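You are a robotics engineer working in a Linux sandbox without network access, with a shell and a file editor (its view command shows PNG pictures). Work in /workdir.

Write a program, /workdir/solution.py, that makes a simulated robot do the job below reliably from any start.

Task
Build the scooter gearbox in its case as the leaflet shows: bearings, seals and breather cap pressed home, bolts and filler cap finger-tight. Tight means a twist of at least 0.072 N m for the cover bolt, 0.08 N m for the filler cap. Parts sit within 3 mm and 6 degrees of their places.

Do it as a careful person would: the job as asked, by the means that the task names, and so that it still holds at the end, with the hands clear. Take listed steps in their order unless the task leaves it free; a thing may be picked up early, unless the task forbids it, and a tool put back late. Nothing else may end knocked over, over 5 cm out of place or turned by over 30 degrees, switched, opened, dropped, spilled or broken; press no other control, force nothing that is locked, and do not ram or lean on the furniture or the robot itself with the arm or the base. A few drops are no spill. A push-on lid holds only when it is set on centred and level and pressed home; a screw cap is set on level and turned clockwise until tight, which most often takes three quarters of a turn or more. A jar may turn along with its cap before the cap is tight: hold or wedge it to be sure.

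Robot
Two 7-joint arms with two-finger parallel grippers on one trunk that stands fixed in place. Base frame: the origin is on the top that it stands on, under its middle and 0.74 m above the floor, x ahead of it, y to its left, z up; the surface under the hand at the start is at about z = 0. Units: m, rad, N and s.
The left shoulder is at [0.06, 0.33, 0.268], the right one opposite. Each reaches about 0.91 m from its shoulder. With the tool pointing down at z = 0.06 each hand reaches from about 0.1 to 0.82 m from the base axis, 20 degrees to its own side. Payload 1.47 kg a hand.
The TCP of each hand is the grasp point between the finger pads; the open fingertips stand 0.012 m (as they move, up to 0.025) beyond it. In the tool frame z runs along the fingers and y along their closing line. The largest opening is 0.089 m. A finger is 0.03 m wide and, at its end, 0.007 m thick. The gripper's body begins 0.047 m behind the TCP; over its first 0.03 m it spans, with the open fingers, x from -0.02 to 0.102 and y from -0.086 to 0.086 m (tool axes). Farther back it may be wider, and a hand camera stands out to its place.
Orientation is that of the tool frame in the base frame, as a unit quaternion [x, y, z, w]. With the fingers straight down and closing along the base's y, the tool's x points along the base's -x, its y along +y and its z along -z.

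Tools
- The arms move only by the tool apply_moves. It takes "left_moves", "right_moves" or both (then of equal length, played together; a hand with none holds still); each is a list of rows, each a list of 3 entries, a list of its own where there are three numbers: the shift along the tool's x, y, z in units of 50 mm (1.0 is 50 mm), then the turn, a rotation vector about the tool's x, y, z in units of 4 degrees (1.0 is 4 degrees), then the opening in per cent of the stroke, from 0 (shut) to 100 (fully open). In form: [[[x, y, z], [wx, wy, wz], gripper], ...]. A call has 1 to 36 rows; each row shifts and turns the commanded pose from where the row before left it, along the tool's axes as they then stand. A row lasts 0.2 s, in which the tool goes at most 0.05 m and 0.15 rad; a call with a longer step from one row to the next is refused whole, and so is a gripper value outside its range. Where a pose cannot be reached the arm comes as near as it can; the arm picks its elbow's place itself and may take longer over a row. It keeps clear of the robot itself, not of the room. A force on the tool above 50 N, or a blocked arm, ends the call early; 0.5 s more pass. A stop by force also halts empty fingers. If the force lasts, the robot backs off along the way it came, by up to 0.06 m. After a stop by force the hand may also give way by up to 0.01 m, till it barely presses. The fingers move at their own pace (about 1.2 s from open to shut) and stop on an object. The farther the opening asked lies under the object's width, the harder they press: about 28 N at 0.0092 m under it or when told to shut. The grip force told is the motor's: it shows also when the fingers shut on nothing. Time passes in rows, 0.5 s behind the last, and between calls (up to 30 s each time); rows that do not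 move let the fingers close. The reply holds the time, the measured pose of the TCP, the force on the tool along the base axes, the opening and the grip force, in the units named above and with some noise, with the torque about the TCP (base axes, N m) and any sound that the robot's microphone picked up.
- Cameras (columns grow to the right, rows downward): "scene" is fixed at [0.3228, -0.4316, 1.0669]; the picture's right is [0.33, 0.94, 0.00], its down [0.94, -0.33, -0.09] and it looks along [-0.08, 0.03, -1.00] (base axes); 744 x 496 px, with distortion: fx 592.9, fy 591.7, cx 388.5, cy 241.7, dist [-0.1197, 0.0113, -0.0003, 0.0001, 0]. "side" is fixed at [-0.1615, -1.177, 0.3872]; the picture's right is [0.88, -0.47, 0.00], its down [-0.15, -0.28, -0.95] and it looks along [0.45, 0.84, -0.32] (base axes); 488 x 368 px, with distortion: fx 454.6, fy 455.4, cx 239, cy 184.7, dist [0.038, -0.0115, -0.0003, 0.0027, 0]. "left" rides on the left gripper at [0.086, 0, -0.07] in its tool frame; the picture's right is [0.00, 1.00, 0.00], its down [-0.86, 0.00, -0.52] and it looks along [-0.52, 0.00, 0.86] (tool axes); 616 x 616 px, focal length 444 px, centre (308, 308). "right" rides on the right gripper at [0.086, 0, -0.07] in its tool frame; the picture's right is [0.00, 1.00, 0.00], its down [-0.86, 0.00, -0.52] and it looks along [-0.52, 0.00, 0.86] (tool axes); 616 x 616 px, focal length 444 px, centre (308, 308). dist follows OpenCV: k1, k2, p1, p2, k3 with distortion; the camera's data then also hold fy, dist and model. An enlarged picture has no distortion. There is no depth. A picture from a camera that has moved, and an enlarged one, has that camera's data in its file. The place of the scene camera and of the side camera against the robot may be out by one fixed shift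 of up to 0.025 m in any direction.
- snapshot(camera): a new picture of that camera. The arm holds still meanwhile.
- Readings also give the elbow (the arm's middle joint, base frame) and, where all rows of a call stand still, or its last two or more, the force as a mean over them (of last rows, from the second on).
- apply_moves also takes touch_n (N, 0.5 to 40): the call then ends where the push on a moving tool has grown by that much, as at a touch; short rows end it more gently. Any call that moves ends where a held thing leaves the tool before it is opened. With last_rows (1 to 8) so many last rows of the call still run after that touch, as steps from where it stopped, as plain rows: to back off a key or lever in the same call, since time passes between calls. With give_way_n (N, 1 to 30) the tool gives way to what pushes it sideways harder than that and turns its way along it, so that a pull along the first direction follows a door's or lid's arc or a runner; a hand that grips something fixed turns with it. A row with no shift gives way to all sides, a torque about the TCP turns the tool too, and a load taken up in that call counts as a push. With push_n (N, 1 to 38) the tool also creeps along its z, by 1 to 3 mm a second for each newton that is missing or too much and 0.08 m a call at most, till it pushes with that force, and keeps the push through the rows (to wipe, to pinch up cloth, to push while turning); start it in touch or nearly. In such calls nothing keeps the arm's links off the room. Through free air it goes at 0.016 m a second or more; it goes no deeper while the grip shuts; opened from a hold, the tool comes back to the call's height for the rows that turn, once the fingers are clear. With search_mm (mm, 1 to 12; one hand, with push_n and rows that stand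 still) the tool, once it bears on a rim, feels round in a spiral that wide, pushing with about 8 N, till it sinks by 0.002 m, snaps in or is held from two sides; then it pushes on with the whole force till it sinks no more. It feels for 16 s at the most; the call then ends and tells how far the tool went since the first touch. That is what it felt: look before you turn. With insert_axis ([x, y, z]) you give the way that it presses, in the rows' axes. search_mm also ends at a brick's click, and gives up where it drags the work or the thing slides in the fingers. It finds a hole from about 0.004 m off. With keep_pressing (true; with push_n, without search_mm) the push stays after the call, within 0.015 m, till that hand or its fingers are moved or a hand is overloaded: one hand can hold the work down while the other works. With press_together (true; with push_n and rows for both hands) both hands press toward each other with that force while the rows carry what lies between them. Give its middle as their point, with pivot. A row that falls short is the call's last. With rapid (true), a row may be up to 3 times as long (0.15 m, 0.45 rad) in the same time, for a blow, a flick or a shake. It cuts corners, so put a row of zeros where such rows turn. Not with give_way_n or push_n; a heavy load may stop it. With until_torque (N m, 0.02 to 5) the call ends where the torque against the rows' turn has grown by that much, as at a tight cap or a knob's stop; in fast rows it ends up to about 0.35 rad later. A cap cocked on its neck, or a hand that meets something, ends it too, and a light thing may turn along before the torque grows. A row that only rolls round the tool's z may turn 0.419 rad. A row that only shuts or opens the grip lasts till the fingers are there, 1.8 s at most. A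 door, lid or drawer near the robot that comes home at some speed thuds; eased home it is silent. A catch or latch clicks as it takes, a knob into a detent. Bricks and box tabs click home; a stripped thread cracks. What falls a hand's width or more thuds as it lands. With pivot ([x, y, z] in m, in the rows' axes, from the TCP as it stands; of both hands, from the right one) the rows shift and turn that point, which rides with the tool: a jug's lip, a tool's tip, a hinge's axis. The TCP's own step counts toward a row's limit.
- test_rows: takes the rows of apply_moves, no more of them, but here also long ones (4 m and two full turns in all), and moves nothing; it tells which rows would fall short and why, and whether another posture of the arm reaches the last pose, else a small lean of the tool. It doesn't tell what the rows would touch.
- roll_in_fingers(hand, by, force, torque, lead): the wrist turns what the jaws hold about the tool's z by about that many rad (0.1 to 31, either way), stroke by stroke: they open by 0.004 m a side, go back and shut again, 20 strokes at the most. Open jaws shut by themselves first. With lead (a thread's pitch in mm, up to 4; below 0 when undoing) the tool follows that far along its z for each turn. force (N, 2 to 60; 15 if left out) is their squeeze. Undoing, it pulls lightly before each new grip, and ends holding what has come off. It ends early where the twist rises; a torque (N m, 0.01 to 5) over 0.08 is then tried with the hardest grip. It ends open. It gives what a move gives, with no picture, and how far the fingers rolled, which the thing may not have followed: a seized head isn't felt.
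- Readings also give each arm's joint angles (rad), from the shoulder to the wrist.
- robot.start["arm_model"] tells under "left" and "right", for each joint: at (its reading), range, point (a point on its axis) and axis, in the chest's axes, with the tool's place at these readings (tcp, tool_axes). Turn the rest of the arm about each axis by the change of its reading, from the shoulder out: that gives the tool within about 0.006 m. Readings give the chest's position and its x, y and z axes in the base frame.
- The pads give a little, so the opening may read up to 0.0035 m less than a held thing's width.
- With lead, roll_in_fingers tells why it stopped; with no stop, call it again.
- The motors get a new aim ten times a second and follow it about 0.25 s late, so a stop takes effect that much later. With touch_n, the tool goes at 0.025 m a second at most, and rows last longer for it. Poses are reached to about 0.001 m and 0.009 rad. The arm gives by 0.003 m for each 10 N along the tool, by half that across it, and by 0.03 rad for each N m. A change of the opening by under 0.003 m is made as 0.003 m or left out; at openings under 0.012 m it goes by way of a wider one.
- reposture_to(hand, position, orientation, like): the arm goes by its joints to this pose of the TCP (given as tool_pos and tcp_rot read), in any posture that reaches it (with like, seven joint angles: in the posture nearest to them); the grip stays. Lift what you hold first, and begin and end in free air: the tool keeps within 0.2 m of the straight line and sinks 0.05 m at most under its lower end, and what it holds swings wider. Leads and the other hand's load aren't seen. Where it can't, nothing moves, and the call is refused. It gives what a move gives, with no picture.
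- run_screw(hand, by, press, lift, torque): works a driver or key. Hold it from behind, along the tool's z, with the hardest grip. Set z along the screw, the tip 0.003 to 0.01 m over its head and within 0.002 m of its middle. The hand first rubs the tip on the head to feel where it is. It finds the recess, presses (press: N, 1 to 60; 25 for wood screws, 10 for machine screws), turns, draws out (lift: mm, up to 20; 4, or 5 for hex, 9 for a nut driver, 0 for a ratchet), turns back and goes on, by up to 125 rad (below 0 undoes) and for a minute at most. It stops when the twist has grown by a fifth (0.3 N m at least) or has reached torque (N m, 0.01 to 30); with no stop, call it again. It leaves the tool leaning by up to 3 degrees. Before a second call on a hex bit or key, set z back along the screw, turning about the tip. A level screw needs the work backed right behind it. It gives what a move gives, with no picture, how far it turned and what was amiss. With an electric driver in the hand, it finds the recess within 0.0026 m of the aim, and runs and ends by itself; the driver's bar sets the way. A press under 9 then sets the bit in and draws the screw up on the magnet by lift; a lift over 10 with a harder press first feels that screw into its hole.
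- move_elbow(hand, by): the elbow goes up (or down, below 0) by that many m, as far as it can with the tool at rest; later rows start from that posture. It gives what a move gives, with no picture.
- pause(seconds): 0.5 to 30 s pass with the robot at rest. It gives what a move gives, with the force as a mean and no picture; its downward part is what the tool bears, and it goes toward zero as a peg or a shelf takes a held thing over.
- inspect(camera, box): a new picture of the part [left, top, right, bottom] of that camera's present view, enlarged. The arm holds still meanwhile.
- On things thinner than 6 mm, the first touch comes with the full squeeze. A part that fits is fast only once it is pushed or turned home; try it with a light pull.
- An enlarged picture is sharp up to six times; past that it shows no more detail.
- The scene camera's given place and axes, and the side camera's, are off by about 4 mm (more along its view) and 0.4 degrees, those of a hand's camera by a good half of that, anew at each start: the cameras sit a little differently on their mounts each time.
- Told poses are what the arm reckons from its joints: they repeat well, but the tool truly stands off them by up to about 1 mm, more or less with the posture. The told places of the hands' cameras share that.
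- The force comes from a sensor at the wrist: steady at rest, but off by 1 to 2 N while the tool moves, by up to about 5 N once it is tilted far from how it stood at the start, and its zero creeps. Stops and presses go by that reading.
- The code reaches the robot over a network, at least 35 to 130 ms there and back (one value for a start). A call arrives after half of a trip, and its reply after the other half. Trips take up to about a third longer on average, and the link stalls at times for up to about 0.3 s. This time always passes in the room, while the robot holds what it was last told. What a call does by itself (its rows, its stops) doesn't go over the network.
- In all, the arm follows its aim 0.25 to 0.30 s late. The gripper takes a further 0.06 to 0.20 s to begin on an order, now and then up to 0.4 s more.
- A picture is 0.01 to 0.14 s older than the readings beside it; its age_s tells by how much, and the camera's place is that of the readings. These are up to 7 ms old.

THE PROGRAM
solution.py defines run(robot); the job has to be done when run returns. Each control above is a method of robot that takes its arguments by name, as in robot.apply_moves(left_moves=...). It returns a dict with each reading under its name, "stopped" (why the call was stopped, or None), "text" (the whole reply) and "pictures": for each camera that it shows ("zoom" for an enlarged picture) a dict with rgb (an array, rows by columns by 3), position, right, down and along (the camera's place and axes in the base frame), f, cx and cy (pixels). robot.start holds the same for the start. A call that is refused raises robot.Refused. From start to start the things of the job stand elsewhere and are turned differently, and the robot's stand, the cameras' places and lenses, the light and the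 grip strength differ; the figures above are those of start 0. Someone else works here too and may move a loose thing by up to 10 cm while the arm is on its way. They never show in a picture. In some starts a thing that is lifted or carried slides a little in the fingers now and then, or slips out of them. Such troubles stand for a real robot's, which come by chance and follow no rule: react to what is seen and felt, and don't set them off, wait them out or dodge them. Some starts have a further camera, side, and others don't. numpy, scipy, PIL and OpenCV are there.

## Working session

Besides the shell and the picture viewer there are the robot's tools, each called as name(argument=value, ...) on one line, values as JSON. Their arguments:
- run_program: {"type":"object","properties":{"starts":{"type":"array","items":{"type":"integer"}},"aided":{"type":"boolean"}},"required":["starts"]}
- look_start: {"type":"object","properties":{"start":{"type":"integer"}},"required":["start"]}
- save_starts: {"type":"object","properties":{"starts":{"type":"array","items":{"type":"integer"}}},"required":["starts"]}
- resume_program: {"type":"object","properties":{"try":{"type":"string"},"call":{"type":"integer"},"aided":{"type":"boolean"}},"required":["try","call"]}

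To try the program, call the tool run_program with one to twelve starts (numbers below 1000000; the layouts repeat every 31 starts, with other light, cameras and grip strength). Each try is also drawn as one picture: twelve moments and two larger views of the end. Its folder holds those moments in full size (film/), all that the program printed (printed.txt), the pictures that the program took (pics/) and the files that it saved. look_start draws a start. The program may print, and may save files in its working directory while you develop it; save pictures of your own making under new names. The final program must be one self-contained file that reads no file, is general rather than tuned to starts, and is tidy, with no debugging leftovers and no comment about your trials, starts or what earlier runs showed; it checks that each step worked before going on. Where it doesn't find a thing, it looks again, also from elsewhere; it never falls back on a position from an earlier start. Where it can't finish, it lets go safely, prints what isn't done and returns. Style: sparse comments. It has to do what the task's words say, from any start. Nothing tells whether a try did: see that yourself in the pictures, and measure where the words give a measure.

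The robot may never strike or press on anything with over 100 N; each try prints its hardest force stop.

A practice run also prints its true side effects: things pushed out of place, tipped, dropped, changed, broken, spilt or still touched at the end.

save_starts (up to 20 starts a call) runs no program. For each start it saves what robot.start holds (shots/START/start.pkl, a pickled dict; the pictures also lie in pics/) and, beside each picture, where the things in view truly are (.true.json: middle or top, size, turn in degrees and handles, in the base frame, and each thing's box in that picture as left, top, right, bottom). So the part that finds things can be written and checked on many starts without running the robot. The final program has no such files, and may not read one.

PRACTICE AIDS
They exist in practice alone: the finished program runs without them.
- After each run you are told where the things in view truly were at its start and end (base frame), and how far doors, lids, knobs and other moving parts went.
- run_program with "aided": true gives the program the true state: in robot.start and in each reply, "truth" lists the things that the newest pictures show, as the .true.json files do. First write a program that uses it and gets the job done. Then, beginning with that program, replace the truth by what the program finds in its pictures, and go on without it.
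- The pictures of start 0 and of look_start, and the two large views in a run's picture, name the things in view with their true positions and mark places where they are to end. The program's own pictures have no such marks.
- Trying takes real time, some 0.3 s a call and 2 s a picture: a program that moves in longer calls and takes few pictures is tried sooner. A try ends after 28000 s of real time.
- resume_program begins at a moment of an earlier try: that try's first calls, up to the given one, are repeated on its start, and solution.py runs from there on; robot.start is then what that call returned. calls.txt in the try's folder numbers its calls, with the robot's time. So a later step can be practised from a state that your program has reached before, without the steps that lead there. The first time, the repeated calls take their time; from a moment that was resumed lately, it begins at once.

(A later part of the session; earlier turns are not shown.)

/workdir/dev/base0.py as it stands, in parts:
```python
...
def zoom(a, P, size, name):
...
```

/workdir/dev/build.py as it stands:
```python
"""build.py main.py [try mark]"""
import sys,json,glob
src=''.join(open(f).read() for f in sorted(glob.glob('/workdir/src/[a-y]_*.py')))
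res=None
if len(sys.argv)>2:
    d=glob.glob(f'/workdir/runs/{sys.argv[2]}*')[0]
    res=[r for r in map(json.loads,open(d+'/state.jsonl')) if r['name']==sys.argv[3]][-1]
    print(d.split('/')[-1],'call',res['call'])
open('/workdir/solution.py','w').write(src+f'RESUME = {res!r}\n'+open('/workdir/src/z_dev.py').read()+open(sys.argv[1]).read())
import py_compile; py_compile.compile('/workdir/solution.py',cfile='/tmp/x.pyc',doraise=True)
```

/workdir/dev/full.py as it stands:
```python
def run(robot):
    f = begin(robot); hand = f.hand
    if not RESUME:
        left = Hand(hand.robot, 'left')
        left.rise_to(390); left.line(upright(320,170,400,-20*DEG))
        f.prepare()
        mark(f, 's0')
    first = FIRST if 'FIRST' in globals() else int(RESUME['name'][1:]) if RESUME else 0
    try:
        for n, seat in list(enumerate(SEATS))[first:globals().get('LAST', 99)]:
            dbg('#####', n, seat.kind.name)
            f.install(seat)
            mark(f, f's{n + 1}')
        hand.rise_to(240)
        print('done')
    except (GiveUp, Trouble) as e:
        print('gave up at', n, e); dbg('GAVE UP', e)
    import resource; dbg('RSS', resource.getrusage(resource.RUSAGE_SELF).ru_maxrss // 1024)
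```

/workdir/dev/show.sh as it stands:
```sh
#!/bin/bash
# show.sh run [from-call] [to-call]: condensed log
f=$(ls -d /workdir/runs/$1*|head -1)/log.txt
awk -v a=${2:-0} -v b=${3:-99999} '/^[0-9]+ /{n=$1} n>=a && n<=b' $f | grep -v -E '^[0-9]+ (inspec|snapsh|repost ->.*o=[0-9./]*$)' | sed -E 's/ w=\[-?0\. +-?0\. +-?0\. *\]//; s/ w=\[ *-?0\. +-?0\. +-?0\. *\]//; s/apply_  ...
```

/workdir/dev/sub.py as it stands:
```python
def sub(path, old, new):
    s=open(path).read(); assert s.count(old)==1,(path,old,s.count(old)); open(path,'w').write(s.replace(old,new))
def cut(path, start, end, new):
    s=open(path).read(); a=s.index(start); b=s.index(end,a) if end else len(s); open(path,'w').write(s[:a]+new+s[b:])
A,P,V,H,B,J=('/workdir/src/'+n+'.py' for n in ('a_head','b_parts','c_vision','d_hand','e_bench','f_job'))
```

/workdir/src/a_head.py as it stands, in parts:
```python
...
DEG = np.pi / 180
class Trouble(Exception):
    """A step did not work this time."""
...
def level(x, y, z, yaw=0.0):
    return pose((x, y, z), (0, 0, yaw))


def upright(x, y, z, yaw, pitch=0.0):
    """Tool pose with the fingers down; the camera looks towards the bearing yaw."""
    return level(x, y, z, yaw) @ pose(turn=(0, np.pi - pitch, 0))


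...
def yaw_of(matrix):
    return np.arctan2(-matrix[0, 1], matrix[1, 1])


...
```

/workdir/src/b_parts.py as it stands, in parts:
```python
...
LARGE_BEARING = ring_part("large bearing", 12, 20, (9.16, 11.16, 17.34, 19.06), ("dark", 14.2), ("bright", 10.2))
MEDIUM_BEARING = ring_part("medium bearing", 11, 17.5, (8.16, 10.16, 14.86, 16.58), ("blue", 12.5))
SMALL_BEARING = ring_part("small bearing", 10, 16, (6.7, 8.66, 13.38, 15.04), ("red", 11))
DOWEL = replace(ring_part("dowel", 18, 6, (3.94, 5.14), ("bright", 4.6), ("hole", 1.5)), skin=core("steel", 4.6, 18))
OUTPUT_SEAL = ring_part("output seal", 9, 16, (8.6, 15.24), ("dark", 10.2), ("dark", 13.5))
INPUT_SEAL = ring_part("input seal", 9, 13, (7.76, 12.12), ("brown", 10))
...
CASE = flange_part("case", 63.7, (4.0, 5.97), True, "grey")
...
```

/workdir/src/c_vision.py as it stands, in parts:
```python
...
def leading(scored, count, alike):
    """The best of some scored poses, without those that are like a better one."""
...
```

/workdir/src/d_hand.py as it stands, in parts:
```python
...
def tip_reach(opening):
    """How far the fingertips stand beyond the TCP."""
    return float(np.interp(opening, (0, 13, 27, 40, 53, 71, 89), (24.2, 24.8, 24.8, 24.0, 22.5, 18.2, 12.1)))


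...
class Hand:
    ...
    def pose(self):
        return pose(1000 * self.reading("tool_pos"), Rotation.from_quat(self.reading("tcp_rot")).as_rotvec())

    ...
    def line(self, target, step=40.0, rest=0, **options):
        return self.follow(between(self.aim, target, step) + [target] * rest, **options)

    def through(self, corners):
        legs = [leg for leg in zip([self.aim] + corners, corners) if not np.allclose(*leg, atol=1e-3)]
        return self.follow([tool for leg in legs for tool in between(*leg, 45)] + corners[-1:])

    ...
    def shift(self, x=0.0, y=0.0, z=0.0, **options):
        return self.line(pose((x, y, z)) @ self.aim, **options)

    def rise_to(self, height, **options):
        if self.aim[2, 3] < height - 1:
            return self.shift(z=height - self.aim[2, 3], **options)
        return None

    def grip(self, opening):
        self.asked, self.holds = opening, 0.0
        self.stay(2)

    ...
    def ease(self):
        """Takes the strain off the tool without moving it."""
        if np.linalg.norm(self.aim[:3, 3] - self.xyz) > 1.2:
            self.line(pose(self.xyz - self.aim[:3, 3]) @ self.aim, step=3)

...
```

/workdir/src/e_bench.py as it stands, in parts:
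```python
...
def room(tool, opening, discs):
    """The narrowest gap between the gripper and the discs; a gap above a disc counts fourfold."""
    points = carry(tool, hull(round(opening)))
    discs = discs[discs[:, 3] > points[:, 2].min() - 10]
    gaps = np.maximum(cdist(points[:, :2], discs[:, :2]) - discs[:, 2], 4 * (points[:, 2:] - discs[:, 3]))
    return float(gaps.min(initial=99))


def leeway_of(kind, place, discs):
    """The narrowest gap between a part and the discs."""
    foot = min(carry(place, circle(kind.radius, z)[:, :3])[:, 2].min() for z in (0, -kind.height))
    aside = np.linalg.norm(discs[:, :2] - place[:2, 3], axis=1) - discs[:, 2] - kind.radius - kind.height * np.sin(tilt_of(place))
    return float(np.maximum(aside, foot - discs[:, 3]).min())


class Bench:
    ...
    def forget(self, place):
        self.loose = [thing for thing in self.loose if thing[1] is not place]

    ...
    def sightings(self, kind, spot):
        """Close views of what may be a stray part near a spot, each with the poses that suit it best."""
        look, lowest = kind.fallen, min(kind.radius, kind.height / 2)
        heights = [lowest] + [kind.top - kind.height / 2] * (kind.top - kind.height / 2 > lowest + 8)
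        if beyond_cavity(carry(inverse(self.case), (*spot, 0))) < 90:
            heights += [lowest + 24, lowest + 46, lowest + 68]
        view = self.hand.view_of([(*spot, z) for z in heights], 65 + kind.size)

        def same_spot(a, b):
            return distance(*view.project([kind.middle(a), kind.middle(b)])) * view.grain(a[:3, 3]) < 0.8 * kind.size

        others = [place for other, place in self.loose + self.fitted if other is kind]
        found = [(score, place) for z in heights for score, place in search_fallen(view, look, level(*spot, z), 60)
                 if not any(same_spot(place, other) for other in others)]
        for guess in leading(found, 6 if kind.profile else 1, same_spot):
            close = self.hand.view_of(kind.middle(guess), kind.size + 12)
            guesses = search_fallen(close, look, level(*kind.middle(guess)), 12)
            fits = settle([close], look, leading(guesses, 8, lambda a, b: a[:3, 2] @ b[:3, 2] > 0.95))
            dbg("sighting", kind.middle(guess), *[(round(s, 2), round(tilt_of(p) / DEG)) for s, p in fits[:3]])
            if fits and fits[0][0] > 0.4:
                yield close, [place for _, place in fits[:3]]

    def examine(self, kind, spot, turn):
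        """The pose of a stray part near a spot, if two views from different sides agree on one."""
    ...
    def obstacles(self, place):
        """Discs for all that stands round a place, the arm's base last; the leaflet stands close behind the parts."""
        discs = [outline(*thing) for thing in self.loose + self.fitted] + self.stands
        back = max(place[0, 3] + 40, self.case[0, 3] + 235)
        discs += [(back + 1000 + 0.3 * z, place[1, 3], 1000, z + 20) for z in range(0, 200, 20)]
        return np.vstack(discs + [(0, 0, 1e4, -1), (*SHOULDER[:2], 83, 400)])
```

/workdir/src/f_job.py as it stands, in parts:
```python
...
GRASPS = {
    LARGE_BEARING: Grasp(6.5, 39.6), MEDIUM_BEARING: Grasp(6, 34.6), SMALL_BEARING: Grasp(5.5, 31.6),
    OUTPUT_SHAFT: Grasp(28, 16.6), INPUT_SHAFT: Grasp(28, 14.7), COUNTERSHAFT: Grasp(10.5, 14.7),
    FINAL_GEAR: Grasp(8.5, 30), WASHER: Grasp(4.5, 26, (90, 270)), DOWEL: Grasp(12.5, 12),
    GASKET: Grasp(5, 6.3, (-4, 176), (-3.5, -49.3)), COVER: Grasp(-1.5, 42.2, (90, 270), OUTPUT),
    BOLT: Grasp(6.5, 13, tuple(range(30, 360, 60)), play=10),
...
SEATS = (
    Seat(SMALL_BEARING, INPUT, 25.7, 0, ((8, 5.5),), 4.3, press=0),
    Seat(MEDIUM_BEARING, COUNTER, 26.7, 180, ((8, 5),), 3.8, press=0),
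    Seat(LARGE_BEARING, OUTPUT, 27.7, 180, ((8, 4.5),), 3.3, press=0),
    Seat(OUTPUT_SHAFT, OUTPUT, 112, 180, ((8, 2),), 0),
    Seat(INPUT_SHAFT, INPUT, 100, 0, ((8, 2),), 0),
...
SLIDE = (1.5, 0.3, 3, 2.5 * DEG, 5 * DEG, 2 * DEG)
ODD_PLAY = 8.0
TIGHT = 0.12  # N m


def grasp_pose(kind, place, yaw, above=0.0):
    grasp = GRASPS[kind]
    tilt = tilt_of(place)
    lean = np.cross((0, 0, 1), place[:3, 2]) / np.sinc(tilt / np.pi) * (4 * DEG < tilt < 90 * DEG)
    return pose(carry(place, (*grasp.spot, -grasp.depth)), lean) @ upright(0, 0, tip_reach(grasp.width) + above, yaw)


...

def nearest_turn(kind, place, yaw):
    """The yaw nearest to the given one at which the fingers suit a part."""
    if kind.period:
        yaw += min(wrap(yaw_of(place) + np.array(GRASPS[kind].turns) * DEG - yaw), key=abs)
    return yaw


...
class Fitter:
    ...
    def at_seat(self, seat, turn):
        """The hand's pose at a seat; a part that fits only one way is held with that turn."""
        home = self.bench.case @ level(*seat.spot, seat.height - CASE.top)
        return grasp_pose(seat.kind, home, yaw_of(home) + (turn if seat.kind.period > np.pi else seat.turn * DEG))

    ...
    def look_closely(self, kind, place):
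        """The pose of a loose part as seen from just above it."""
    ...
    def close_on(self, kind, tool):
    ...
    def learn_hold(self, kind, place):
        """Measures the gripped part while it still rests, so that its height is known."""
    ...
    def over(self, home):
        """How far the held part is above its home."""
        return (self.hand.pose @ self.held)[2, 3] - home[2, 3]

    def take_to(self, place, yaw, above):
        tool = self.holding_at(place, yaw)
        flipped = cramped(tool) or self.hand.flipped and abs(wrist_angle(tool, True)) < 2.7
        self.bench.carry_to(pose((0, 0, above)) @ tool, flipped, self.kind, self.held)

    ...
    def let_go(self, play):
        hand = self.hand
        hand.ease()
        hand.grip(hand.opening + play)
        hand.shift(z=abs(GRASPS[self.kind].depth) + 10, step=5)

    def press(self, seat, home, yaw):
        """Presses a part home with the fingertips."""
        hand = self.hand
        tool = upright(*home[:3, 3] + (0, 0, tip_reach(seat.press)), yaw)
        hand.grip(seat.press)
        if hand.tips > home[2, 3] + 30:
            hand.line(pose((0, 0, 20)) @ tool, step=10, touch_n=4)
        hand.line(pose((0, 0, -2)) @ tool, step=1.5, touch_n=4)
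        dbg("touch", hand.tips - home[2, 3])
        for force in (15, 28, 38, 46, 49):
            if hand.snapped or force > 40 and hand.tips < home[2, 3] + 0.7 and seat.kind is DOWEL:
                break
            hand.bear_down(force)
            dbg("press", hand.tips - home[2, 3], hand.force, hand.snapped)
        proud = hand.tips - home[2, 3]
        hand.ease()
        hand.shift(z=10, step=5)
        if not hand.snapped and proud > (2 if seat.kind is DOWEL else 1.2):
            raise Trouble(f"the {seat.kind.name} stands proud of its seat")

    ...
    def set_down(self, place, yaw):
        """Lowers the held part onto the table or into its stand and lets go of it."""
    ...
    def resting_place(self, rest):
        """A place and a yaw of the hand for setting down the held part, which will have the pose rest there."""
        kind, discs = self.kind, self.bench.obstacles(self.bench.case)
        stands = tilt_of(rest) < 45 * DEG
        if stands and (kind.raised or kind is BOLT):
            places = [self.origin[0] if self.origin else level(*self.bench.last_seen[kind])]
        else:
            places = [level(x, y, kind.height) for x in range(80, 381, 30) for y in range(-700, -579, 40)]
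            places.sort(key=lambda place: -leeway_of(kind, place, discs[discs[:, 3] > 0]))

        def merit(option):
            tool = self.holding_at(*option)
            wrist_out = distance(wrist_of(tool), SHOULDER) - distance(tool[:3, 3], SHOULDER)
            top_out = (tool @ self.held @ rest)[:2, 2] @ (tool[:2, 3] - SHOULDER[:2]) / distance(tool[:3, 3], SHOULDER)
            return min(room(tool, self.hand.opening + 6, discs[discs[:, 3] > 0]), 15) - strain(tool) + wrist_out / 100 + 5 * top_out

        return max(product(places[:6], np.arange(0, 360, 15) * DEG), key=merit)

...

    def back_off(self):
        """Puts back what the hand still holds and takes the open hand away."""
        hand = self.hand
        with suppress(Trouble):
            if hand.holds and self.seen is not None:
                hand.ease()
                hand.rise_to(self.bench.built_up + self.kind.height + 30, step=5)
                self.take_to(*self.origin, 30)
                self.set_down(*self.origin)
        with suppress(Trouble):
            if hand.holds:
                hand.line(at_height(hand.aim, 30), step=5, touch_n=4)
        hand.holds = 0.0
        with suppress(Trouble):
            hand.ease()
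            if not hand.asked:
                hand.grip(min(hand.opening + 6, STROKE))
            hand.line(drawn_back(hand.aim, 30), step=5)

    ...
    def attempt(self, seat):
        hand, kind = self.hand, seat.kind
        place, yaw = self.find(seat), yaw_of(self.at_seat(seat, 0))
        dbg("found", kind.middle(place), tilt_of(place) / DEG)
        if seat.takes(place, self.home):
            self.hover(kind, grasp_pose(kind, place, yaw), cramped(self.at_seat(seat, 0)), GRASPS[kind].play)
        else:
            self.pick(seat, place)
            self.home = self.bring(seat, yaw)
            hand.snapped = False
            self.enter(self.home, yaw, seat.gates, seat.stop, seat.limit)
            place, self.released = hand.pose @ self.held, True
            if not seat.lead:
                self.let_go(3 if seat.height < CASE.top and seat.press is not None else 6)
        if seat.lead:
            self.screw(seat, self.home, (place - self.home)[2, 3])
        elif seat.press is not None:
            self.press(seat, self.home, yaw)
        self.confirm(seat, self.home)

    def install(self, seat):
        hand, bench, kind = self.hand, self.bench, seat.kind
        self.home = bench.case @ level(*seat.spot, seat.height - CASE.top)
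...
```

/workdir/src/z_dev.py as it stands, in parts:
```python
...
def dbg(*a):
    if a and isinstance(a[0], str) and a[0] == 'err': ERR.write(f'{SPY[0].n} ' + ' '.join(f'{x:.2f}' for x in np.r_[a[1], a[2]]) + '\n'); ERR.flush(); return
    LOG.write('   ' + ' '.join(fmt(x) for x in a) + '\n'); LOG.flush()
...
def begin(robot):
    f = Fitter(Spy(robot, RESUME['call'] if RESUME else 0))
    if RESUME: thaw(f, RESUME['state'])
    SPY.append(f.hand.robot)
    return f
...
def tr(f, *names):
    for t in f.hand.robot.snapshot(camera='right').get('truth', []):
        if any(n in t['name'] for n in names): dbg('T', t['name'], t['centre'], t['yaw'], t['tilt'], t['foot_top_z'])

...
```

resume_program(try="038_start526", call=52, aided=true)

```text
start 526: the program ran to its end; ended at 219 s after 81 calls; force stops 1, the hardest at 52 N; side effects: none; picture: runs/039_start526/film.png
truly, at the start (base frame, m): input shaft middle [0.399, -0.324, 0.047], turned -84.0 degrees; countershaft middle [0.408, -0.408, 0.032], turned -84.0 degrees; output shaft middle [0.417, -0.493, 0.052], turned -84.0 degrees; final gear middle [0.247, -0.643, 0.011], turned -86.0 degrees; thrust washer middle [0.379, -0.557, 0.015], turned -105.0 degrees; hollow dowel middle [0.098, -0.649, 0.009], turned -73.0 degrees; hollow dowel middle [0.384, -0.729, 0.009], turned -124.0 degrees; case gasket middle [0.35, -0.109, 0.013], turned -100.0 degrees; gearbox cover middle [0.126, -0.164, 0.009], turned -90.0 degrees; small ball bearing middle [0.11, -0.508, 0.005], turned -70.0 degrees; medium ball bearing middle [0.078, -0.594, 0.006], turned -109.0 degrees; large ball bearing middle [0.139, -0.758, 0.006], turned -92.0 degrees; cover bolt middle [0.428, -0.639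, 0.018], turned -91.0 degrees; cover bolt middle [0.428, -0.675, 0.018], turned -91.0 degrees; cover bolt middle [0.427, -0.711, 0.018], turned -91.0 degrees; cover bolt middle [0.426, -0.747, 0.018], turned -91.0 degrees
truly, at the end (base frame, m): input shaft middle [0.399, -0.324, 0.047], turned -84.0 degrees; countershaft middle [0.408, -0.408, 0.032], turned -84.0 degrees; output shaft middle [0.417, -0.493, 0.052], turned -84.0 degrees; final gear middle [0.247, -0.643, 0.011], turned -86.0 degrees; thrust washer middle [0.379, -0.557, 0.015], turned -105.0 degrees; hollow dowel middle [0.098, -0.649, 0.009], turned -73.0 degrees; hollow dowel middle [0.384, -0.729, 0.009], turned -124.0 degrees; case gasket middle [0.35, -0.109, 0.013], turned -100.0 degrees; gearbox cover middle [0.126, -0.164, 0.009], turned -90.0 degrees; small ball bearing middle [0.24, -0.373, 0.021], turned 37.0 degrees; medium ball bearing middle [0.078, -0.594, 0.006], turned -109.0 degrees; large ball bearing middle [0.139, -0.758, 0.006], turned -92.0 degrees; cover bolt middle [0.428, -0.639, 0.018], turned -91.0 degrees; cover bolt middle [0.428, -0.675, 0.018], turned -91.0 degrees; cover bolt middle [0.427, -0.711, 0.018], turned -91.0 degrees; cover bolt middle [0.426, -0.747, 0.018], turned -91.0 degrees
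the part slipped out of the fingers; starting over
done
```

```bash
cd /workdir && dev/show.sh 039 65 140 | cut -c1-210;  python dev/build.py dev/full.py 038_start544 s6; sed -i 's/^def run(robot):/LAST = 7\ndef run(robot):/' solution.py
```

```text
65 r6 d=[ 0. 0. -25.] g=0.0 -> t=118 p=[ 109.2 -507.8 54.8] yaw=-150.0 tilt=[-0. 0.1] F=[ 0. 0.3 -0.2] T=[-0.04 -0.01 0.01] o=31.6/28
 carry 108.98 0.00
66 r14 d=[224. 42.5 -54.8] w=[ -0.1 0.2 -60. ] g=0.0 -> t=120 p=[ 251.3 -426.5 109.3] yaw=-103.1 tilt=[ 0.1 -0.2] F=[0.2 0.1 0.4] T=[-0.02 0.03 0. ] o=0.0/22 STOP row 11: the held thing left the tool; the comma
 TROUBLE the part slipped out of the fingers
67 r2 d=[0. 0. 0.] g=6.0 -> t=122 p=[ 251.2 -426.3 109.1] yaw=-103.1 tilt=[ 0.1 -0.2] F=[0.3 0.2 0.1] T=[-0.02 0.04 0.01] o=6.0/0
68 r7 d=[ -0.1 0. -30. ] g=6.0 -> t=124 p=[ 251.3 -426.4 139.4] yaw=-103.1 tilt=[ 0.1 -0.2] F=[ 0.2 0.5 -0.1] T=[-0.07 0.01 0. ] o=6.0/0
69 r2 d=[ -0.2 0.2 -70.7] g=6.0 -> t=125 p=[ 250.5 -426.5 210. ] yaw=-103.1 tilt=[ 0.3 -0.2] F=[-0.1 0.6 0. ] T=[-0.07 -0.03 0. ] o=6.0/0
73 r2 d=[0. 0. 0.] g=6.0 -> t=140 p=[ 226.4 -485.6 260. ] yaw=-126.7 tilt=[ 8.8 11.9] F=[0.1 0.2 0. ] T=[-0.02 -0.01 0. ] o=6.0/0
 sighting [ 264.71 -467.57 5. ] (np.float64(0.65), 3) (np.float64(0.58), 21) (np.float64(0.55), 25)
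 sighting [ 254.65 -448.29 73. ] (np.float64(0.78), 3) (np.float64(0.77), 3) (np.float64(0.76), 1)
 sighting [ 251.3 -472.6 5. ] (np.float64(0.65), 6) (np.float64(0.63), 3) (np.float64(0.6), 10)
 sighting [ 259.68 -483.49 5. ] (np.float64(0.64), 5) (np.float64(0.59), 10) (np.float64(0.55), 20)
 sighting [ 239.57 -374.53 5. ] (np.float64(0.09), 33) (np.float64(0.09), 33) (np.float64(0.08), 40)
 sighting [ 281.47 -450.81 73. ] (np.float64(0.79), 8) (np.float64(0.77), 2) (np.float64(0.73), 16)
82 r2 d=[0. 0. 0.] g=6.0 -> t=155 p=[ 246.6 -496.1 259.8] yaw=73.3 tilt=[ -4.3 -14.1] F=[-0.1 0.5 0.2] T=[-0.07 -0.02 0.02] o=6.0/0
 second [ 264.59 -465.73 29.04] 0.74 0.95
 second [ 264.61 -465.72 29.02] 0.76 0.73
 second [ 264.62 -465.73 29.05] 0.74 0.82
 second [ 264.62 -465.72 29.01] 0.75 0.80
 second [ 264.6 -465.72 29.05] 0.75 0.88
 found [ 264.61 -465.72 29.02] 0.73
 usual 3.78 0.73
91 r4 d=[ 0. 0. 106.5] g=43.6 -> t=169 p=[ 264.8 -465.2 103.5] yaw=-6.5 tilt=[-0.1 -0.2] F=[0.2 0.1 0.3] T=[-0.02 0.02 0. ] o=44.0/0
 look small bearing [-0.36 0.21 -0.06] 23.96 0.85
93 r3 d=[ 0.3 0.2 33.1] g=43.6 touch_n=5 -> t=171 p=[ 263.8 -465.2 70.7] yaw=-6.7 tilt=[-0.1 -0.2] F=[0.3 0. 0.4] T=[0.01 0.05 0. ] o=44.0/0
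94 r7 d=[ 0. 0. 17.5] g=43.6 touch_n=5 -> t=173 p=[ 264. -464.8 53.1] yaw=-6.5 tilt=[-0.1 -0.2] F=[0.2 0.1 0.3] T=[-0.01 0.02 0. ] o=44.0/0
95 r2 d=[0. 0. 0.] g=0.0 -> t=175 p=[ 264. -464.9 53.2] yaw=-6.5 tilt=[-0.1 -0.3] F=[0.1 0.1 0.6] T=[0. 0.02 0. ] o=31.6/28
 grip 31.60 [-0.29 0.62 0.22] [0.1 0.1 0.6]
 ref [-0.41 -0.47 19.24] [-0.84 0.03 19.24] [-0.59 0.02 18.96] [ 0.1 -0.25] 0.91 0.93
97 r6 d=[ 0. 0. -25.] g=0.0 -> t=177 p=[ 264.7 -465.5 78.5] yaw=-6.5 tilt=[-0.1 0.2] F=[-0.2 0.3 -0.1] T=[-0.03 -0.03 0. ] o=31.6/28
 carry 108.95 0.00
98 r15 d=[ 55.9 27.9 -30.7] w=[ 0. 0.5 83.4] g=0.0 -> t=181 p=[ 240.1 -372.3 109.3] yaw=-89.8 tilt=[-0.2 0.2] F=[0.4 0.4 0. ] T=[-0.06 0.05 0. ] o=31.6/28
 hold [-0.84 0.03 19.24] [-0.01 0.01 0.01] -0.00 [ 0.12 -0.28] 0.89
 locate [-0.28 0.02 0.32] 0.02 0.62
101 r5 d=[-0.2 -0.1 50.8] w=[ 0. -0.2 0. ] g=0.0 touch_n=6 -> t=184 p=[ 239.7 -372.1 58.3] yaw=-89.8 tilt=[-0.2 0.2] F=[0.2 0. 0. ] T=[0. 0.02 0. ] o=31.6/28
 hold [-0.83 0.04 19.24] [ 0.02 -0. -0.01] -0.01 [ 0.08 -0.2 ] 0.86
 locate [ 0.23 -0.15 0.05] 0.08 0.51
104 r2 d=[-0.1 0.5 3.1] w=[-0.1 -0. -0. ] g=0.0 touch_n=6 -> t=186 p=[ 239.9 -371.8 55.2] yaw=-89.8 tilt=[-0.2 0.2] F=[ 0.2 0.2 -0.3] T=[-0.03 0.03 0. ] o=31.6/28
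 lined [-0.27 0.63 0.16]
105 r1 d=[ 0. -0. -3.] g=0.0 -> t=187 p=[ 240.8 -372.1 58.2] yaw=-89.8 tilt=[-0.2 0.2] F=[ 0. 0.1 -0.3] T=[ 0. 0. -0.01] o=31.6/28
106 r2 d=[-0.3 0.1 3. ] g=0.0 touch_n=6 -> t=188 p=[ 240.6 -371.9 56. ] yaw=-89.8 tilt=[-0.2 0.2] F=[ 0.2 0.2 -0.2] T=[-0.02 0.02 -0.01] o=31.6/28
 lined [0.43 0.53 0.96]
107 r1 d=[ 0. -0. -3.] g=0.0 -> t=189 p=[ 240.4 -371.9 58.5] yaw=-89.8 tilt=[-0.2 0.2] F=[ 0.3 0.4 -0.3] T=[-0.06 0.03 -0.01] o=31.6/28
108 r2 d=[-0.3 -0.2 3. ] g=0.0 touch_n=6 -> t=190 p=[ 240.6 -372.7 55.3] yaw=-89.8 tilt=[-0.2 0.2] F=[0.1 0.2 0. ] T=[-0.03 0.01 0. ] o=31.6/28
 lined [ 0.43 -0.27 0.26]
109 r1 d=[ 0. -0. -3.] g=0.0 -> t=191 p=[ 240.4 -372.6 58.2] yaw=-89.8 tilt=[-0.2 0.2] F=[ 0.1 0.1 -0.1] T=[-0.01 0.02 -0.01] o=31.6/28
110 r2 d=[ 0.1 -0.2 3. ] g=0.0 touch_n=6 -> t=192 p=[ 239.5 -372.2 55.5] yaw=-89.8 tilt=[-0.2 0.2] F=[0.5 0.2 0.2] T=[-0.03 0.07 0. ] o=31.6/28
 lined [-0.67 0.23 0.46]
111 r1 d=[ 0. -0. -3.] g=0.0 -> t=193 p=[ 240.6 -372.6 58.5] yaw=-89.8 tilt=[-0.2 0.2] F=[-0.1 0.2 -0.1] T=[-0.03 -0.03 -0.01] o=31.6/28
112 r1 d=[-0. 0. 1.3] g=0.0 -> t=194 p=[ 239.5 -372.4 57.1] yaw=-89.8 tilt=[-0.2 0.2] F=[ 0.1 0.3 -0.3] T=[-0.04 -0.01 0. ] o=31.6/28
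113 r1 d=[-0. 0. 1.3] g=0.0 -> t=195 p=[ 239.9 -372.4 55.7] yaw=-89.8 tilt=[-0.2 0.2] F=[-0.1 0. -0.1] T=[ 0.01 -0.03 0. ] o=31.6/28
114 r1 d=[-0. 0. 1.3] g=0.0 -> t=196 p=[ 239.7 -372.4 54.5] yaw=-89.8 tilt=[-0.2 0.2] F=[ 0. 0.3 -0.2] T=[-0.04 -0.01 0. ] o=31.6/27
115 r1 d=[-0. 0. 1.3] g=0.0 -> t=196 p=[ 239.7 -372.3 53.2] yaw=-89.8 tilt=[-0.2 0.2] F=[ 0. 0.3 -0.1] T=[-0.05 0. -0.01] o=31.6/28
116 r1 d=[-0. 0. 1.3] g=0.0 -> t=197 p=[ 240. -372.3 51.9] yaw=-89.9 tilt=[-0.2 0.2] F=[ 0.2 0.1 -0.3] T=[-0.01 0.02 0. ] o=31.6/28
117 r1 d=[-0. 0. 1.3] g=0.0 -> t=198 p=[ 240.1 -372.2 50.4] yaw=-89.9 tilt=[-0.2 0.2] F=[ 0.3 0.1 -0.1] T=[-0.03 0.03 0.01] o=31.6/28
118 r1 d=[-0. 0. 1.3] g=0.0 -> t=199 p=[ 240. -372.3 49.3] yaw=-89.9 tilt=[-0.2 0.2] F=[0.2 0.2 0. ] T=[-0.02 0.02 0. ] o=31.6/28
 fed 4.26 [0. 0.2 0. ]
119 r2 d=[0. 0. 0.] g=34.6 -> t=200 p=[ 239.9 -372.3 49.2] yaw=-89.9 tilt=[-0.2 0.2] F=[0.1 0.2 0.3] T=[-0.02 0.02 0. ] o=34.4/0
120 r4 d=[ 0. -0.1 -15.5] g=34.6 -> t=202 p=[ 240. -372.4 65.4] yaw=-89.9 tilt=[-0.2 0.2] F=[0.2 0.2 0.1] T=[-0.03 0.02 0. ] o=34.4/0
121 r2 d=[0. 0. 0.] g=0.0 -> t=204 p=[ 239.8 -372.3 65.3] yaw=-89.9 tilt=[-0.2 0.2] F=[0.2 0.3 0.1] T=[-0.04 0.01 -0.01] o=0.0/23
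122 r11 d=[-0.4 0.3 16.4] w=[-0.2 -0.1 -0. ] g=0.0 touch_n=4 -> t=207 p=[ 240.4 -372.3 50.5] yaw=-89.9 tilt=[-0.1 0.2] F=[0. 0.2 0.1] T=[-0.02 -0.01 0. ] o=0.0/23 STOP row 11: touch
 touch 0.51
123 r3 d=[0. 0. 3.9] g=0.0 -> t=208 p=[ 240.3 -372.3 50.4] yaw=-89.9 tilt=[-0.3 0.2] F=[-3.3 1.9 15.1] T=[-0.09 0. -0.01] o=0.0/22
 press 0.41 [-3.3 1.9 15.1] False
124 r3 d=[ 0.3 -0.5 3.9] g=0.0 -> t=209 p=[ 240.3 -372.3 50.4] yaw=-89.9 tilt=[-0.3 0.2] F=[-5. 4.2 29.5] T=[-0.09 0.05 0. ] o=0.0/22
 press 0.41 [-5. 4.2 29.5] False
125 r2 d=[ 0.6 -0.7 2.9] g=0.0 -> t=210 p=[ 240.3 -372.2 50.4] yaw=-89.8 tilt=[-0.2 -0. ] F=[-7.3 2.2 39.9] T=[ 0. 0.11 -0.03] o=0.0/21
 press 0.41 [-7.3 2.2 39.9] False
126 r2 d=[ 0.3 -1. 2.1] g=0.0 -> t=211 p=[ 240.3 -372.2 50.3] yaw=-89.8 tilt=[-0.2 -0. ] F=[-7.3 3.8 47.1] T=[ 0.03 0.1 -0.03] o=0.0/22
 press 0.31 [-7.3 3.8 47.1] False
127 r1 d=[ 0.5 -1. 0.9] g=0.0 -> t=212 p=[ 240.1 -372.1 50.4] yaw=-89.9 tilt=[0.2 0. ] F=[0.3 0.5 7.9] T=[-0.21 0.02 -0.01] o=0.0/23 STOP row 1: the force on the tool passed its limit at 52 N (the readings are 
 press 0.41 [0.3 0.5 7.9] False
128 r1 d=[-0.2 2.2 -0. ] g=0.0 -> t=213 p=[ 242. -372.4 50.4] yaw=-89.9 tilt=[0.2 0. ] F=[0.1 0.5 1. ] T=[-0.01 0. 0. ] o=0.0/22 || stops so far: 1, the hardest at 52 N
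129 r3 d=[ 0. -0. -10.] g=0.0 -> t=215 p=[ 242. -372.5 60. ] yaw=-89.9 tilt=[0.2 0. ] F=[ 0. 0. -0.1] T=[ 0. -0.01 0. ] o=0.0/22 || stops so far: 1, the hardest at 52 N
130 r3 d=[ 0. -0. -35.3] g=0.0 -> t=216 p=[ 242. -372.5 95.6] yaw=-89.9 tilt=[0.2 0. ] F=[0. 0.3 0.3] T=[-0.03 -0.01 -0.01] o=0.0/23 || stops so far: 1, the hardest at 52 N
 sight small bearing [-0.41 -0.23 0.09] [0.11 0.13] 0.90
132 r1 d=[0. 0. 0.] g=0.0 -> t=217 p=[ 242. -372.4 95.5] yaw=-89.9 tilt=[0.2 0. ] F=[0. 0.2 0. ] T=[-0.03 0. -0.01] o=0.0/22 || stops so far: 1, the hardest at 52 N
===== s1 at call 132
133 r4 d=[ 0. -0.1 -144.3] g=0.0 -> t=219 p=[ 242.4 -372.6 239.8] yaw=-90.0 tilt=[0.2 0. ] F=[ 0. 0.1 -0.4] T=[-0.01 -0.01 -0.01] o=0.0/22 || stops so far: 1, the hardest at 52 N
 RSS 191
038_start544 call 276
```

```bash
cd /workdir && cat dev/tru.py; python dev/tru.py 039 "small ball" 0 200 | uniq -f1 | head -20; grep -n heard runs/039_start526/log.txt | cut -c1-60,200-400; dev/show.sh 038_start501 72 88 | cut -c1-220
```

```text
import sys,json,glob
d=glob.glob(f'/workdir/runs/{sys.argv[1]}*')[0]; a,b=int(sys.argv[3]),int(sys.argv[4]); last=None
for l in open(d+'/truth.jsonl'):
    r=json.loads(l)
    if a<=r['n']<=b:
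        t=[([round(1000*x) for x in t[1]],t[2],t[3],[round(1000*x) for x in t[4]]) for t in r['t'] if sys.argv[2] in t[0]]
        if t and t!=last: print(r['n'],t); last=t
60 [([110, -508, 5], -70.0, 0, [0, 10])]
64 [([109, -507, 5], -70.0, 0, [0, 10])]
74 [([265, -465, 29], 118.0, 180, [24, 34])]
96 [([265, -465, 29], 119.0, 180, [24, 34])]
99 [([240, -373, 85], 35.0, 180, [80, 90])]
102 [([240, -373, 34], 35.0, 180, [29, 39])]
103 [([240, -373, 34], 36.0, 180, [29, 39])]
131 [([240, -373, 21], 37.0, 180, [16, 26])]
72 r1 d=[0.1 0.3 3. ] g=0.0 touch_n=6 -> t=128 p=[ 239.8 -373. 55.3] yaw=-90.2 tilt=[-0.3 -0.2] F=[ 0.1 -0.2 -0.4] T=[0.02 0.01 0. ] o=31.9/28
 lined [-0.41 -0.37 0.37]
73 r1 d=[-0. -0. -3.] g=0.0 -> t=129 p=[ 240.2 -372.9 58.2] yaw=-90.0 tilt=[-0.2 -0.1] F=[-0.1 -0.1 -0.4] T=[ 0.02 -0.01 0. ] o=31.9/28
74 r2 d=[0.2 0.2 3. ] g=0.0 touch_n=6 -> t=130 p=[ 240.4 -372.7 55.5] yaw=-90.2 tilt=[-0.3 -0.2] F=[ 0. 0.1 -0.3] T=[-0.02 0. 0. ] o=31.9/27
 lined [ 0.19 -0.07 0.57]
75 r1 d=[0. 0. 1.3] g=0.0 -> t=131 p=[ 240.6 -373. 54.2] yaw=-90.2 tilt=[-0.3 -0.2] F=[-0.1 -0.1 -0.4] T=[ 0.02 -0.02 0. ] o=31.9/28
76 r1 d=[0. 0. 1.3] g=0.0 -> t=132 p=[ 240.8 -372.8 52.7] yaw=-90.0 tilt=[-0.3 -0.2] F=[ 0. 0.2 -0.3] T=[-0.03 0. 0. ] o=31.9/28
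77 r1 d=[0. 0. 1.3] g=0.0 -> t=133 p=[ 240.6 -372.6 51.5] yaw=-90.2 tilt=[-0.3 -0.2] F=[ 0. 0.3 -0.1] T=[-0.03 0.02 0. ] o=31.9/27
78 r1 d=[0. 0. 1.3] g=0.0 -> t=134 p=[ 240.6 -373. 50.3] yaw=-90.2 tilt=[-0.3 -0.2] F=[ 0. 0.1 -0.2] T=[-0.02 0. 0. ] o=31.9/28
79 r1 d=[0. 0. 1.3] g=0.0 -> t=134 p=[ 240.4 -372.8 49.1] yaw=-90.2 tilt=[-0.2 -0.1] F=[-0.6 0.3 1.1] T=[-0.01 -0.07 0.01] o=31.9/28
 fed 4.17 [-0.6 0.3 1.5]
80 r2 d=[0. 0. 0.] g=34.9 -> t=136 p=[ 240.4 -372.8 49. ] yaw=-90.2 tilt=[-0.2 -0.1] F=[0.2 0. 0.1] T=[0. 0.03 0. ] o=34.9/0
81 r4 d=[ -0.1 -0.1 -15.5] g=34.9 -> t=137 p=[ 240.5 -372.5 64.3] yaw=-90.2 tilt=[-0.2 -0.1] F=[0.1 0.1 0.1] T=[-0.01 0.01 -0.01] o=34.9/0
82 r2 d=[0. 0. 0.] g=0.0 -> t=139 p=[ 240.3 -372.5 64.2] yaw=-90.2 tilt=[-0.2 -0.1] F=[-0.1 0. -0.1] T=[ 0. -0.02 -0.01] o=0.0/22
83 r11 d=[-0.2 -0. 15.8] w=[-0.2 0.2 0. ] g=0.0 touch_n=4 -> t=142 p=[ 240.9 -372.5 51.9] yaw=-90.2 tilt=[-0.2 -0.1] F=[-0.1 0.2 0.4] T=[-0.03 -0.03 0. ] o=0.0/22 STOP row 11: touch
 touch 1.81
84 r3 d=[ 0. -0. 3.9] g=0.0 -> t=143 p=[ 241.3 -372.5 51.6] yaw=-90.2 tilt=[-0.3 0. ] F=[-1.9 0.7 12.9] T=[0. 0.05 0. ] o=0.0/22
85 r1 d=[ 0.1 -0.3 0.9] g=0.0 -> t=144 p=[ 241.3 -372.5 51.6] yaw=-90.1 tilt=[-0.2 0. ] F=[-0.7 1. 15.6] T=[-0.01 0.04 0. ] o=0.0/22
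 press 1.51 [-0.7 1. 15.6] False
86 r3 d=[ 0.1 -0.1 3.9] g=0.0 -> t=145 p=[ 240.9 -372.5 50.5] yaw=-90.1 tilt=[-0.2 0. ] F=[-2.5 1.8 23.4] T=[0.04 0.03 0.04] o=0.0/22 || heard: snap
87 r2 d=[ 0.3 -0.3 1.7] g=0.0 -> t=146 p=[ 240.9 -372.5 50.5] yaw=-90.1 tilt=[-0.2 0. ] F=[-3.2 1.9 29.2] T=[ 0.04 0.05 -0.01] o=0.0/22
 press 0.41 [-3.2 1.9 29.2] True
88 r4 d=[-0.4 1.3 -9. ] g=0.0 -> t=147 p=[ 240.9 -372.5 50.6] yaw=-90.1 tilt=[-0.2 -0.1] F=[0.2 0. 0.3] T=[ 0. 0.01 -0.01] o=0.0/23
```

```bash
cd /workdir && ls runs/039_start526/pics | tr '\n' ' ' | cut -c1-900; python - <<'EOF'
import cv2, numpy as np, glob
P=sorted(glob.glob('/workdir/runs/039_start526/pics/*zoom.png'))
print(len(P))
ims=[cv2.resize(cv2.imread(p),(460,460)) for p in (P[-22:][:2]+P[-12:-6]+P[-5:-1])]
cv2.imwrite('/tmp/b.jpg', np.vstack([np.hstack(ims[i:i+4]) for i in (0,4,8)]))
EOF
```

```text
076_zoom.json 076_zoom.png 081_zoom.json 081_zoom.png 094_zoom.json 094_zoom.png 095_zoom.json 095_zoom.png 096_zoom.json 096_zoom.png 097_zoom.json 097_zoom.png 098_zoom.json 098_zoom.png 100_zoom.json 100_zoom.png 101_zoom.json 101_zoom.png 105_zoom.json 105_zoom.png 106_zoom.json 106_zoom.png 107_zoom.json 107_zoom.png 108_zoom.json 108_zoom.png 109_zoom.json 109_zoom.png 115_zoom.json 115_zoom.png 120_zoom.json 120_zoom.png 123_zoom.json 123_zoom.png 124_right.json 124_right.png 127_zoom.json 127_zoom.png 128_right.json 128_right.png 158_zoom.json 158_zoom.png 
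19
```

View /tmp/b.jpg

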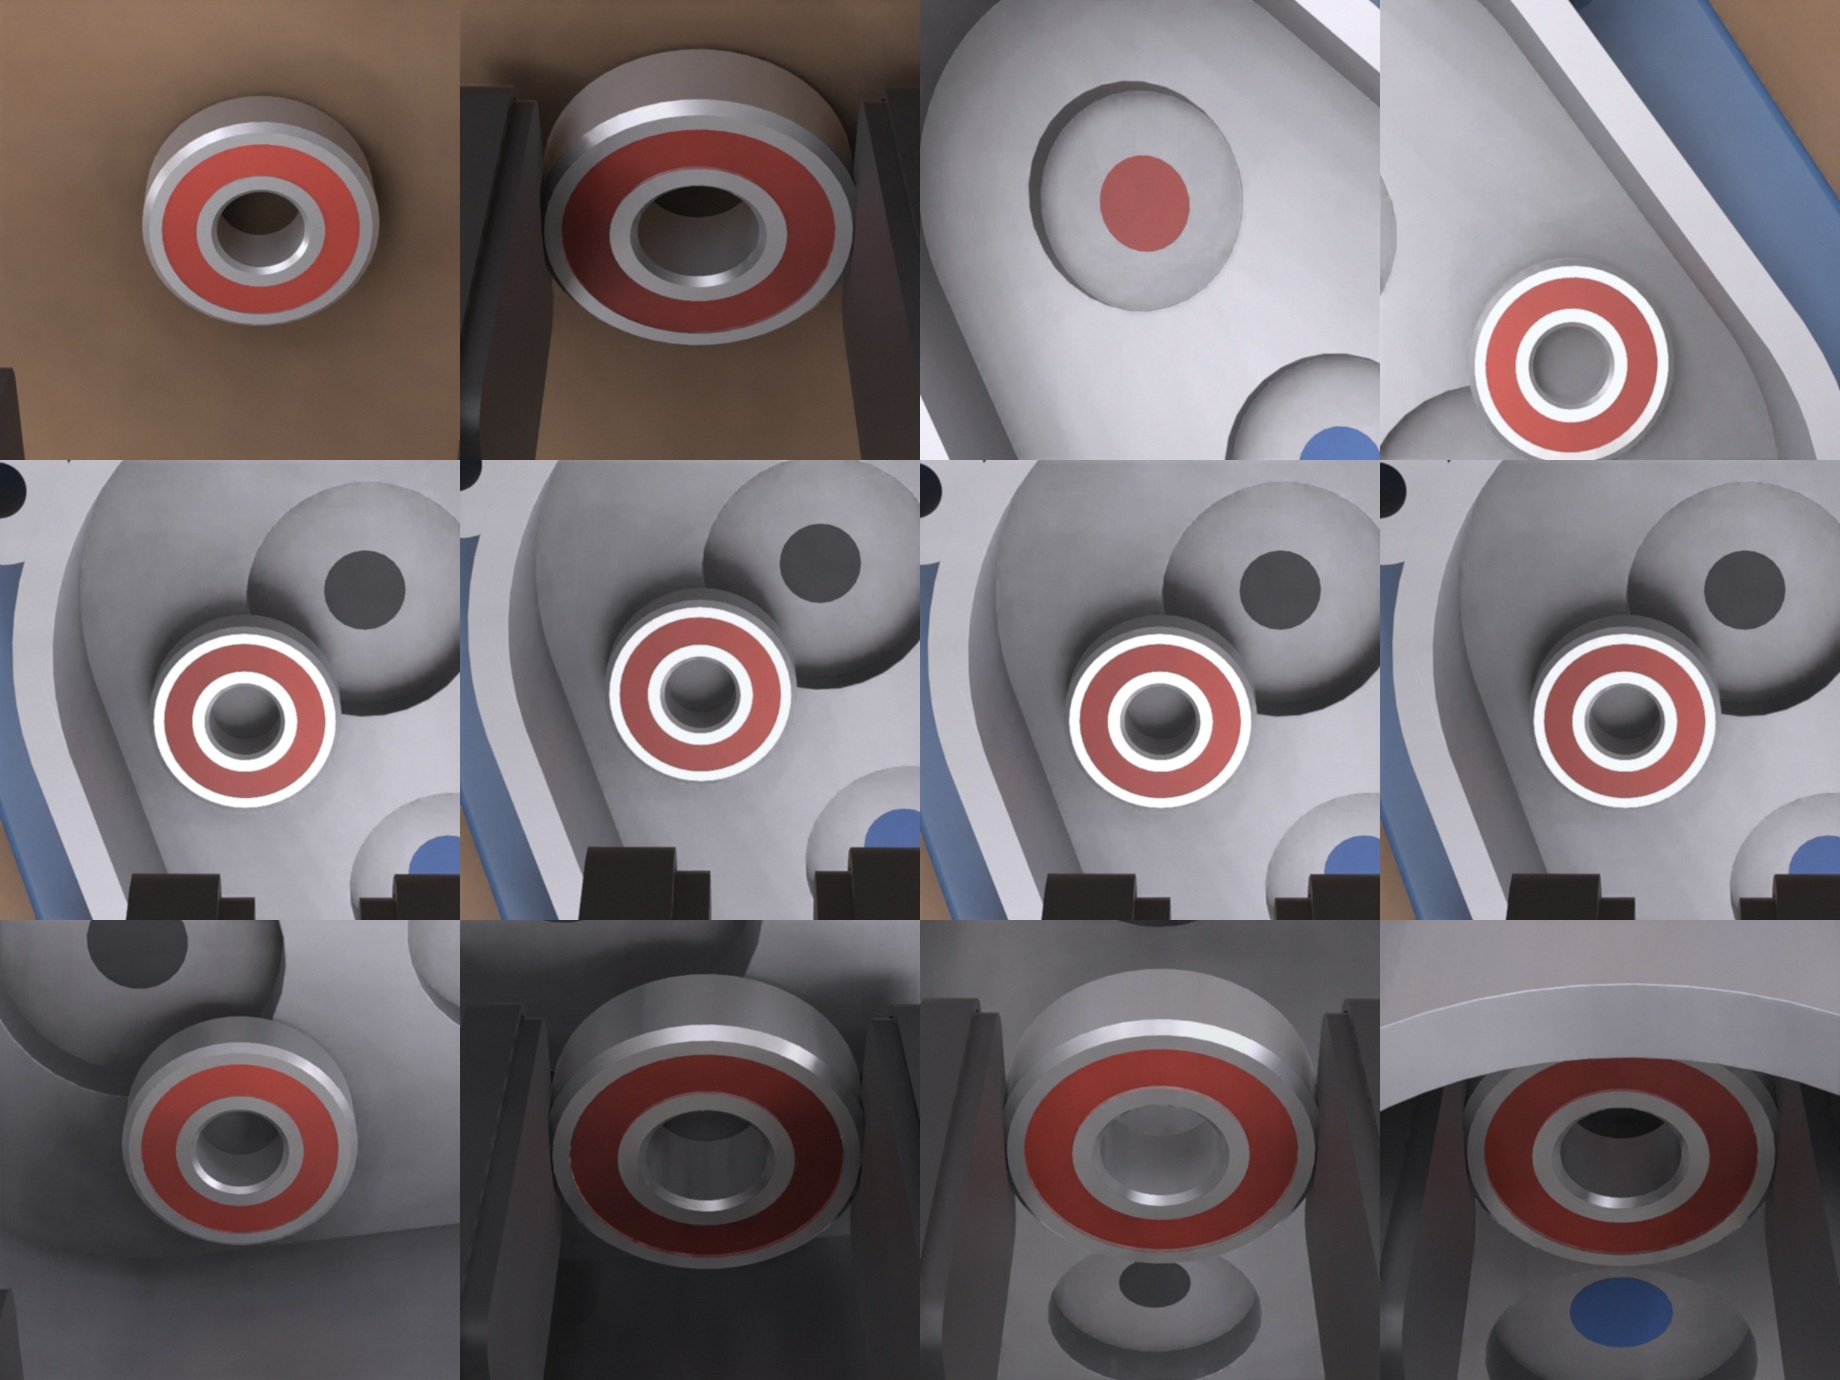

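```bash
cd /workdir && for d in runs/03[128]*; do awk '/#####/{if(k!="")printf "%s ", (p==""?"":(p=="True"?"":"["k":nosnap]")); k=$2; p=""} /^   press/{p=$NF} END{printf "%s\n", (p=="False"?"["k":nosnap]":"")}' $d/log.txt | tr -s ' '; done | sort | uniq -c
python - <<'EOF'
exec(open('/workdir/dev/sub.py').read())
sub(J, "ODD_PLAY = 8.0\n", '''ODD_PLAY = 8.0
RINGS = (SMALL_BEARING, MEDIUM_BEARING, LARGE_BEARING, OUTPUT_SEAL, INPUT_SEAL)
FLOOR = 24.0
FREE_SPOTS = tuple(product(range(80, 381, 30), (-700, -660, -620, -580)))
''')
sub(J, "def nearest_turn(", '''def rolling_poses(kind, place, yaw):
    """The tool's poses before and after rolling a ring from its face onto its rim, and from there over."""
    x, y, table = place[:3, 3] - (0, 0, kind.height)
    tip = tip_reach(GRASPS[kind].width)
    return [[upright(x, y, table + height, yaw, pitch * DEG) @ pose((side, 0, bite - tip)) for pitch, height in ends]
            for side, bite, *ends in ((11.5, 2, (-64, kind.height / 2), (23, kind.radius)),
                                      (0, 4, (-28, kind.radius), (24, 0.6 * kind.radius + 0.4 * kind.height)))]


def nearest_turn(''')
sub(J, '''            places = [level(x, y, kind.height) for x in range(80, 381, 30) for y in range(-700, -579, 40)]
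''', '''            places = [level(*spot, kind.height) for spot in FREE_SPOTS]
''')
sub(J, "    def back_off(self):", '''    def comes_out(self, seat, yaw):
        """Tries a ring in its seat with a light pull; if it comes, the hand holds it."""
        hand, kind = self.hand, seat.kind
        hand.grip(GRASPS[kind].width + 4)
        self.close_on(kind, grasp_pose(kind, self.home, yaw, max(GRASPS[kind].depth + FLOOR - seat.height - 1.5, 0)))
        self.learn_hold(kind, self.home)
        hand.holds = hand.opening
        if hand.shift(z=12, step=1.5, touch_n=6):
            self.let_go(3)
        return bool(hand.holds)

    def turn_over(self, kind):
        """Sets the held ring down where there is room and rolls it over onto its other face."""
        hand, width, discs = self.hand, GRASPS[kind].width, self.bench.obstacles(self.bench.case)
        discs = discs[discs[:, 3] > 0]

        def merit(option):
            tools = [tool for ends in rolling_poses(kind, *option) for tool in ends]
            gaps = [room(tool @ pose((0, 0, -back)), width + 6, discs) for tool in tools for back in (0, 100)]
            return min(*gaps, leeway_of(kind, option[0], discs) - 15, 20) - 3 * max(map(strain, tools))

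        place, yaw = max(product([level(*spot, kind.height) for spot in FREE_SPOTS], np.arange(0, 360, 20) * DEG), key=merit)
        dbg("turn over", place[:3, 3], yaw / DEG, merit((place, yaw)))
        self.origin, self.released = (place, yaw), False
        hand.rise_to(self.bench.built_up + kind.height + 35, step=5)
        self.take_to(place, yaw, 30)
        self.set_down(place, yaw)
        self.bench.forget(place)
        hand.left_at = place[:3, 3]
        hand.grip(width + 6)
        hand.through([pose((0, 0, 35)) @ tool for tool in (hand.aim, rolling_poses(kind, place, yaw)[0][0])])
        for start, end in rolling_poses(kind, self.look_closely(kind, place), yaw):
            hand.line(pose((0, 0, 4)) @ start, step=6, touch_n=4)
            hand.line(start, step=1.5, touch_n=3)
            hand.grip(0)
            dbg("rolling", hand.opening, hand.xyz - start[:3, 3], hand.force)
            if abs(hand.opening - width) > 2.5:
                break
            hand.through([pose((0, 0, 12)) @ tool for tool in (start, end)])
            hand.line(pose((0, 0, -2)) @ end, step=1.5, touch_n=2)
            hand.ease()
            dbg("rolled", hand.opening, hand.xyz - end[:3, 3], hand.force)
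            hand.grip(width + 4)

    def back_off(self):''')
sub(J, '''            self.press(seat, self.home, yaw)
''', '''            self.press(seat, self.home, yaw)
            if kind in RINGS and not hand.snapped and self.comes_out(seat, yaw):
                self.turn_over(kind)
                raise Trouble(f"the {kind.name} did not hold and has been turned over")
''')
sub(J, "if hand.snapped or force > 40 and hand.tips < home[2, 3] + 0.7 and seat.kind is DOWEL:", "if hand.snapped or force > 40 and hand.tips < home[2, 3] + 0.7:")
sub(B, '''            if fits and fits[0][0] > 0.4:
                yield close, [place for _, place in fits[:3]]
''', '''            if fits and fits[0][0] > 0.4:
                others.append(fits[0][1])
                yield close, [place for _, place in fits[:3]]
''')
sub(B, '''        for guess in leading(found, 6 if kind.profile else 1, same_spot):
''', '''        for guess in leading(found, 6 if kind.profile else 1, same_spot):
            if any(same_spot(guess, other) for other in others):
                continue
''')
EOF
cat > dev/x_flip.py <<'EOF'
def run(robot):
    f = begin(robot); hand = f.hand; seat = SEATS[0]; kind = seat.kind
    f.bench.fitted.pop(); f.bench.wanted[kind] += 1; f.bench.built_up = CASE.top
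    yaw = yaw_of(f.at_seat(seat, 0))
    try:
        hand.shift(z=-20)
        out = f.comes_out(seat, yaw); dbg('OUT', out); tr(f, 'small')
        if out: f.turn_over(kind)
    except Trouble as e: dbg('TROUBLE', e)
    tr(f, 'small')
    f.back_off()
    tr(f, 'small')
EOF
python dev/build.py dev/x_flip.py 039 s1
```

```text
     12 
      3  
     13  [8:nosnap] [9:nosnap] 
039_start526 call 132
```

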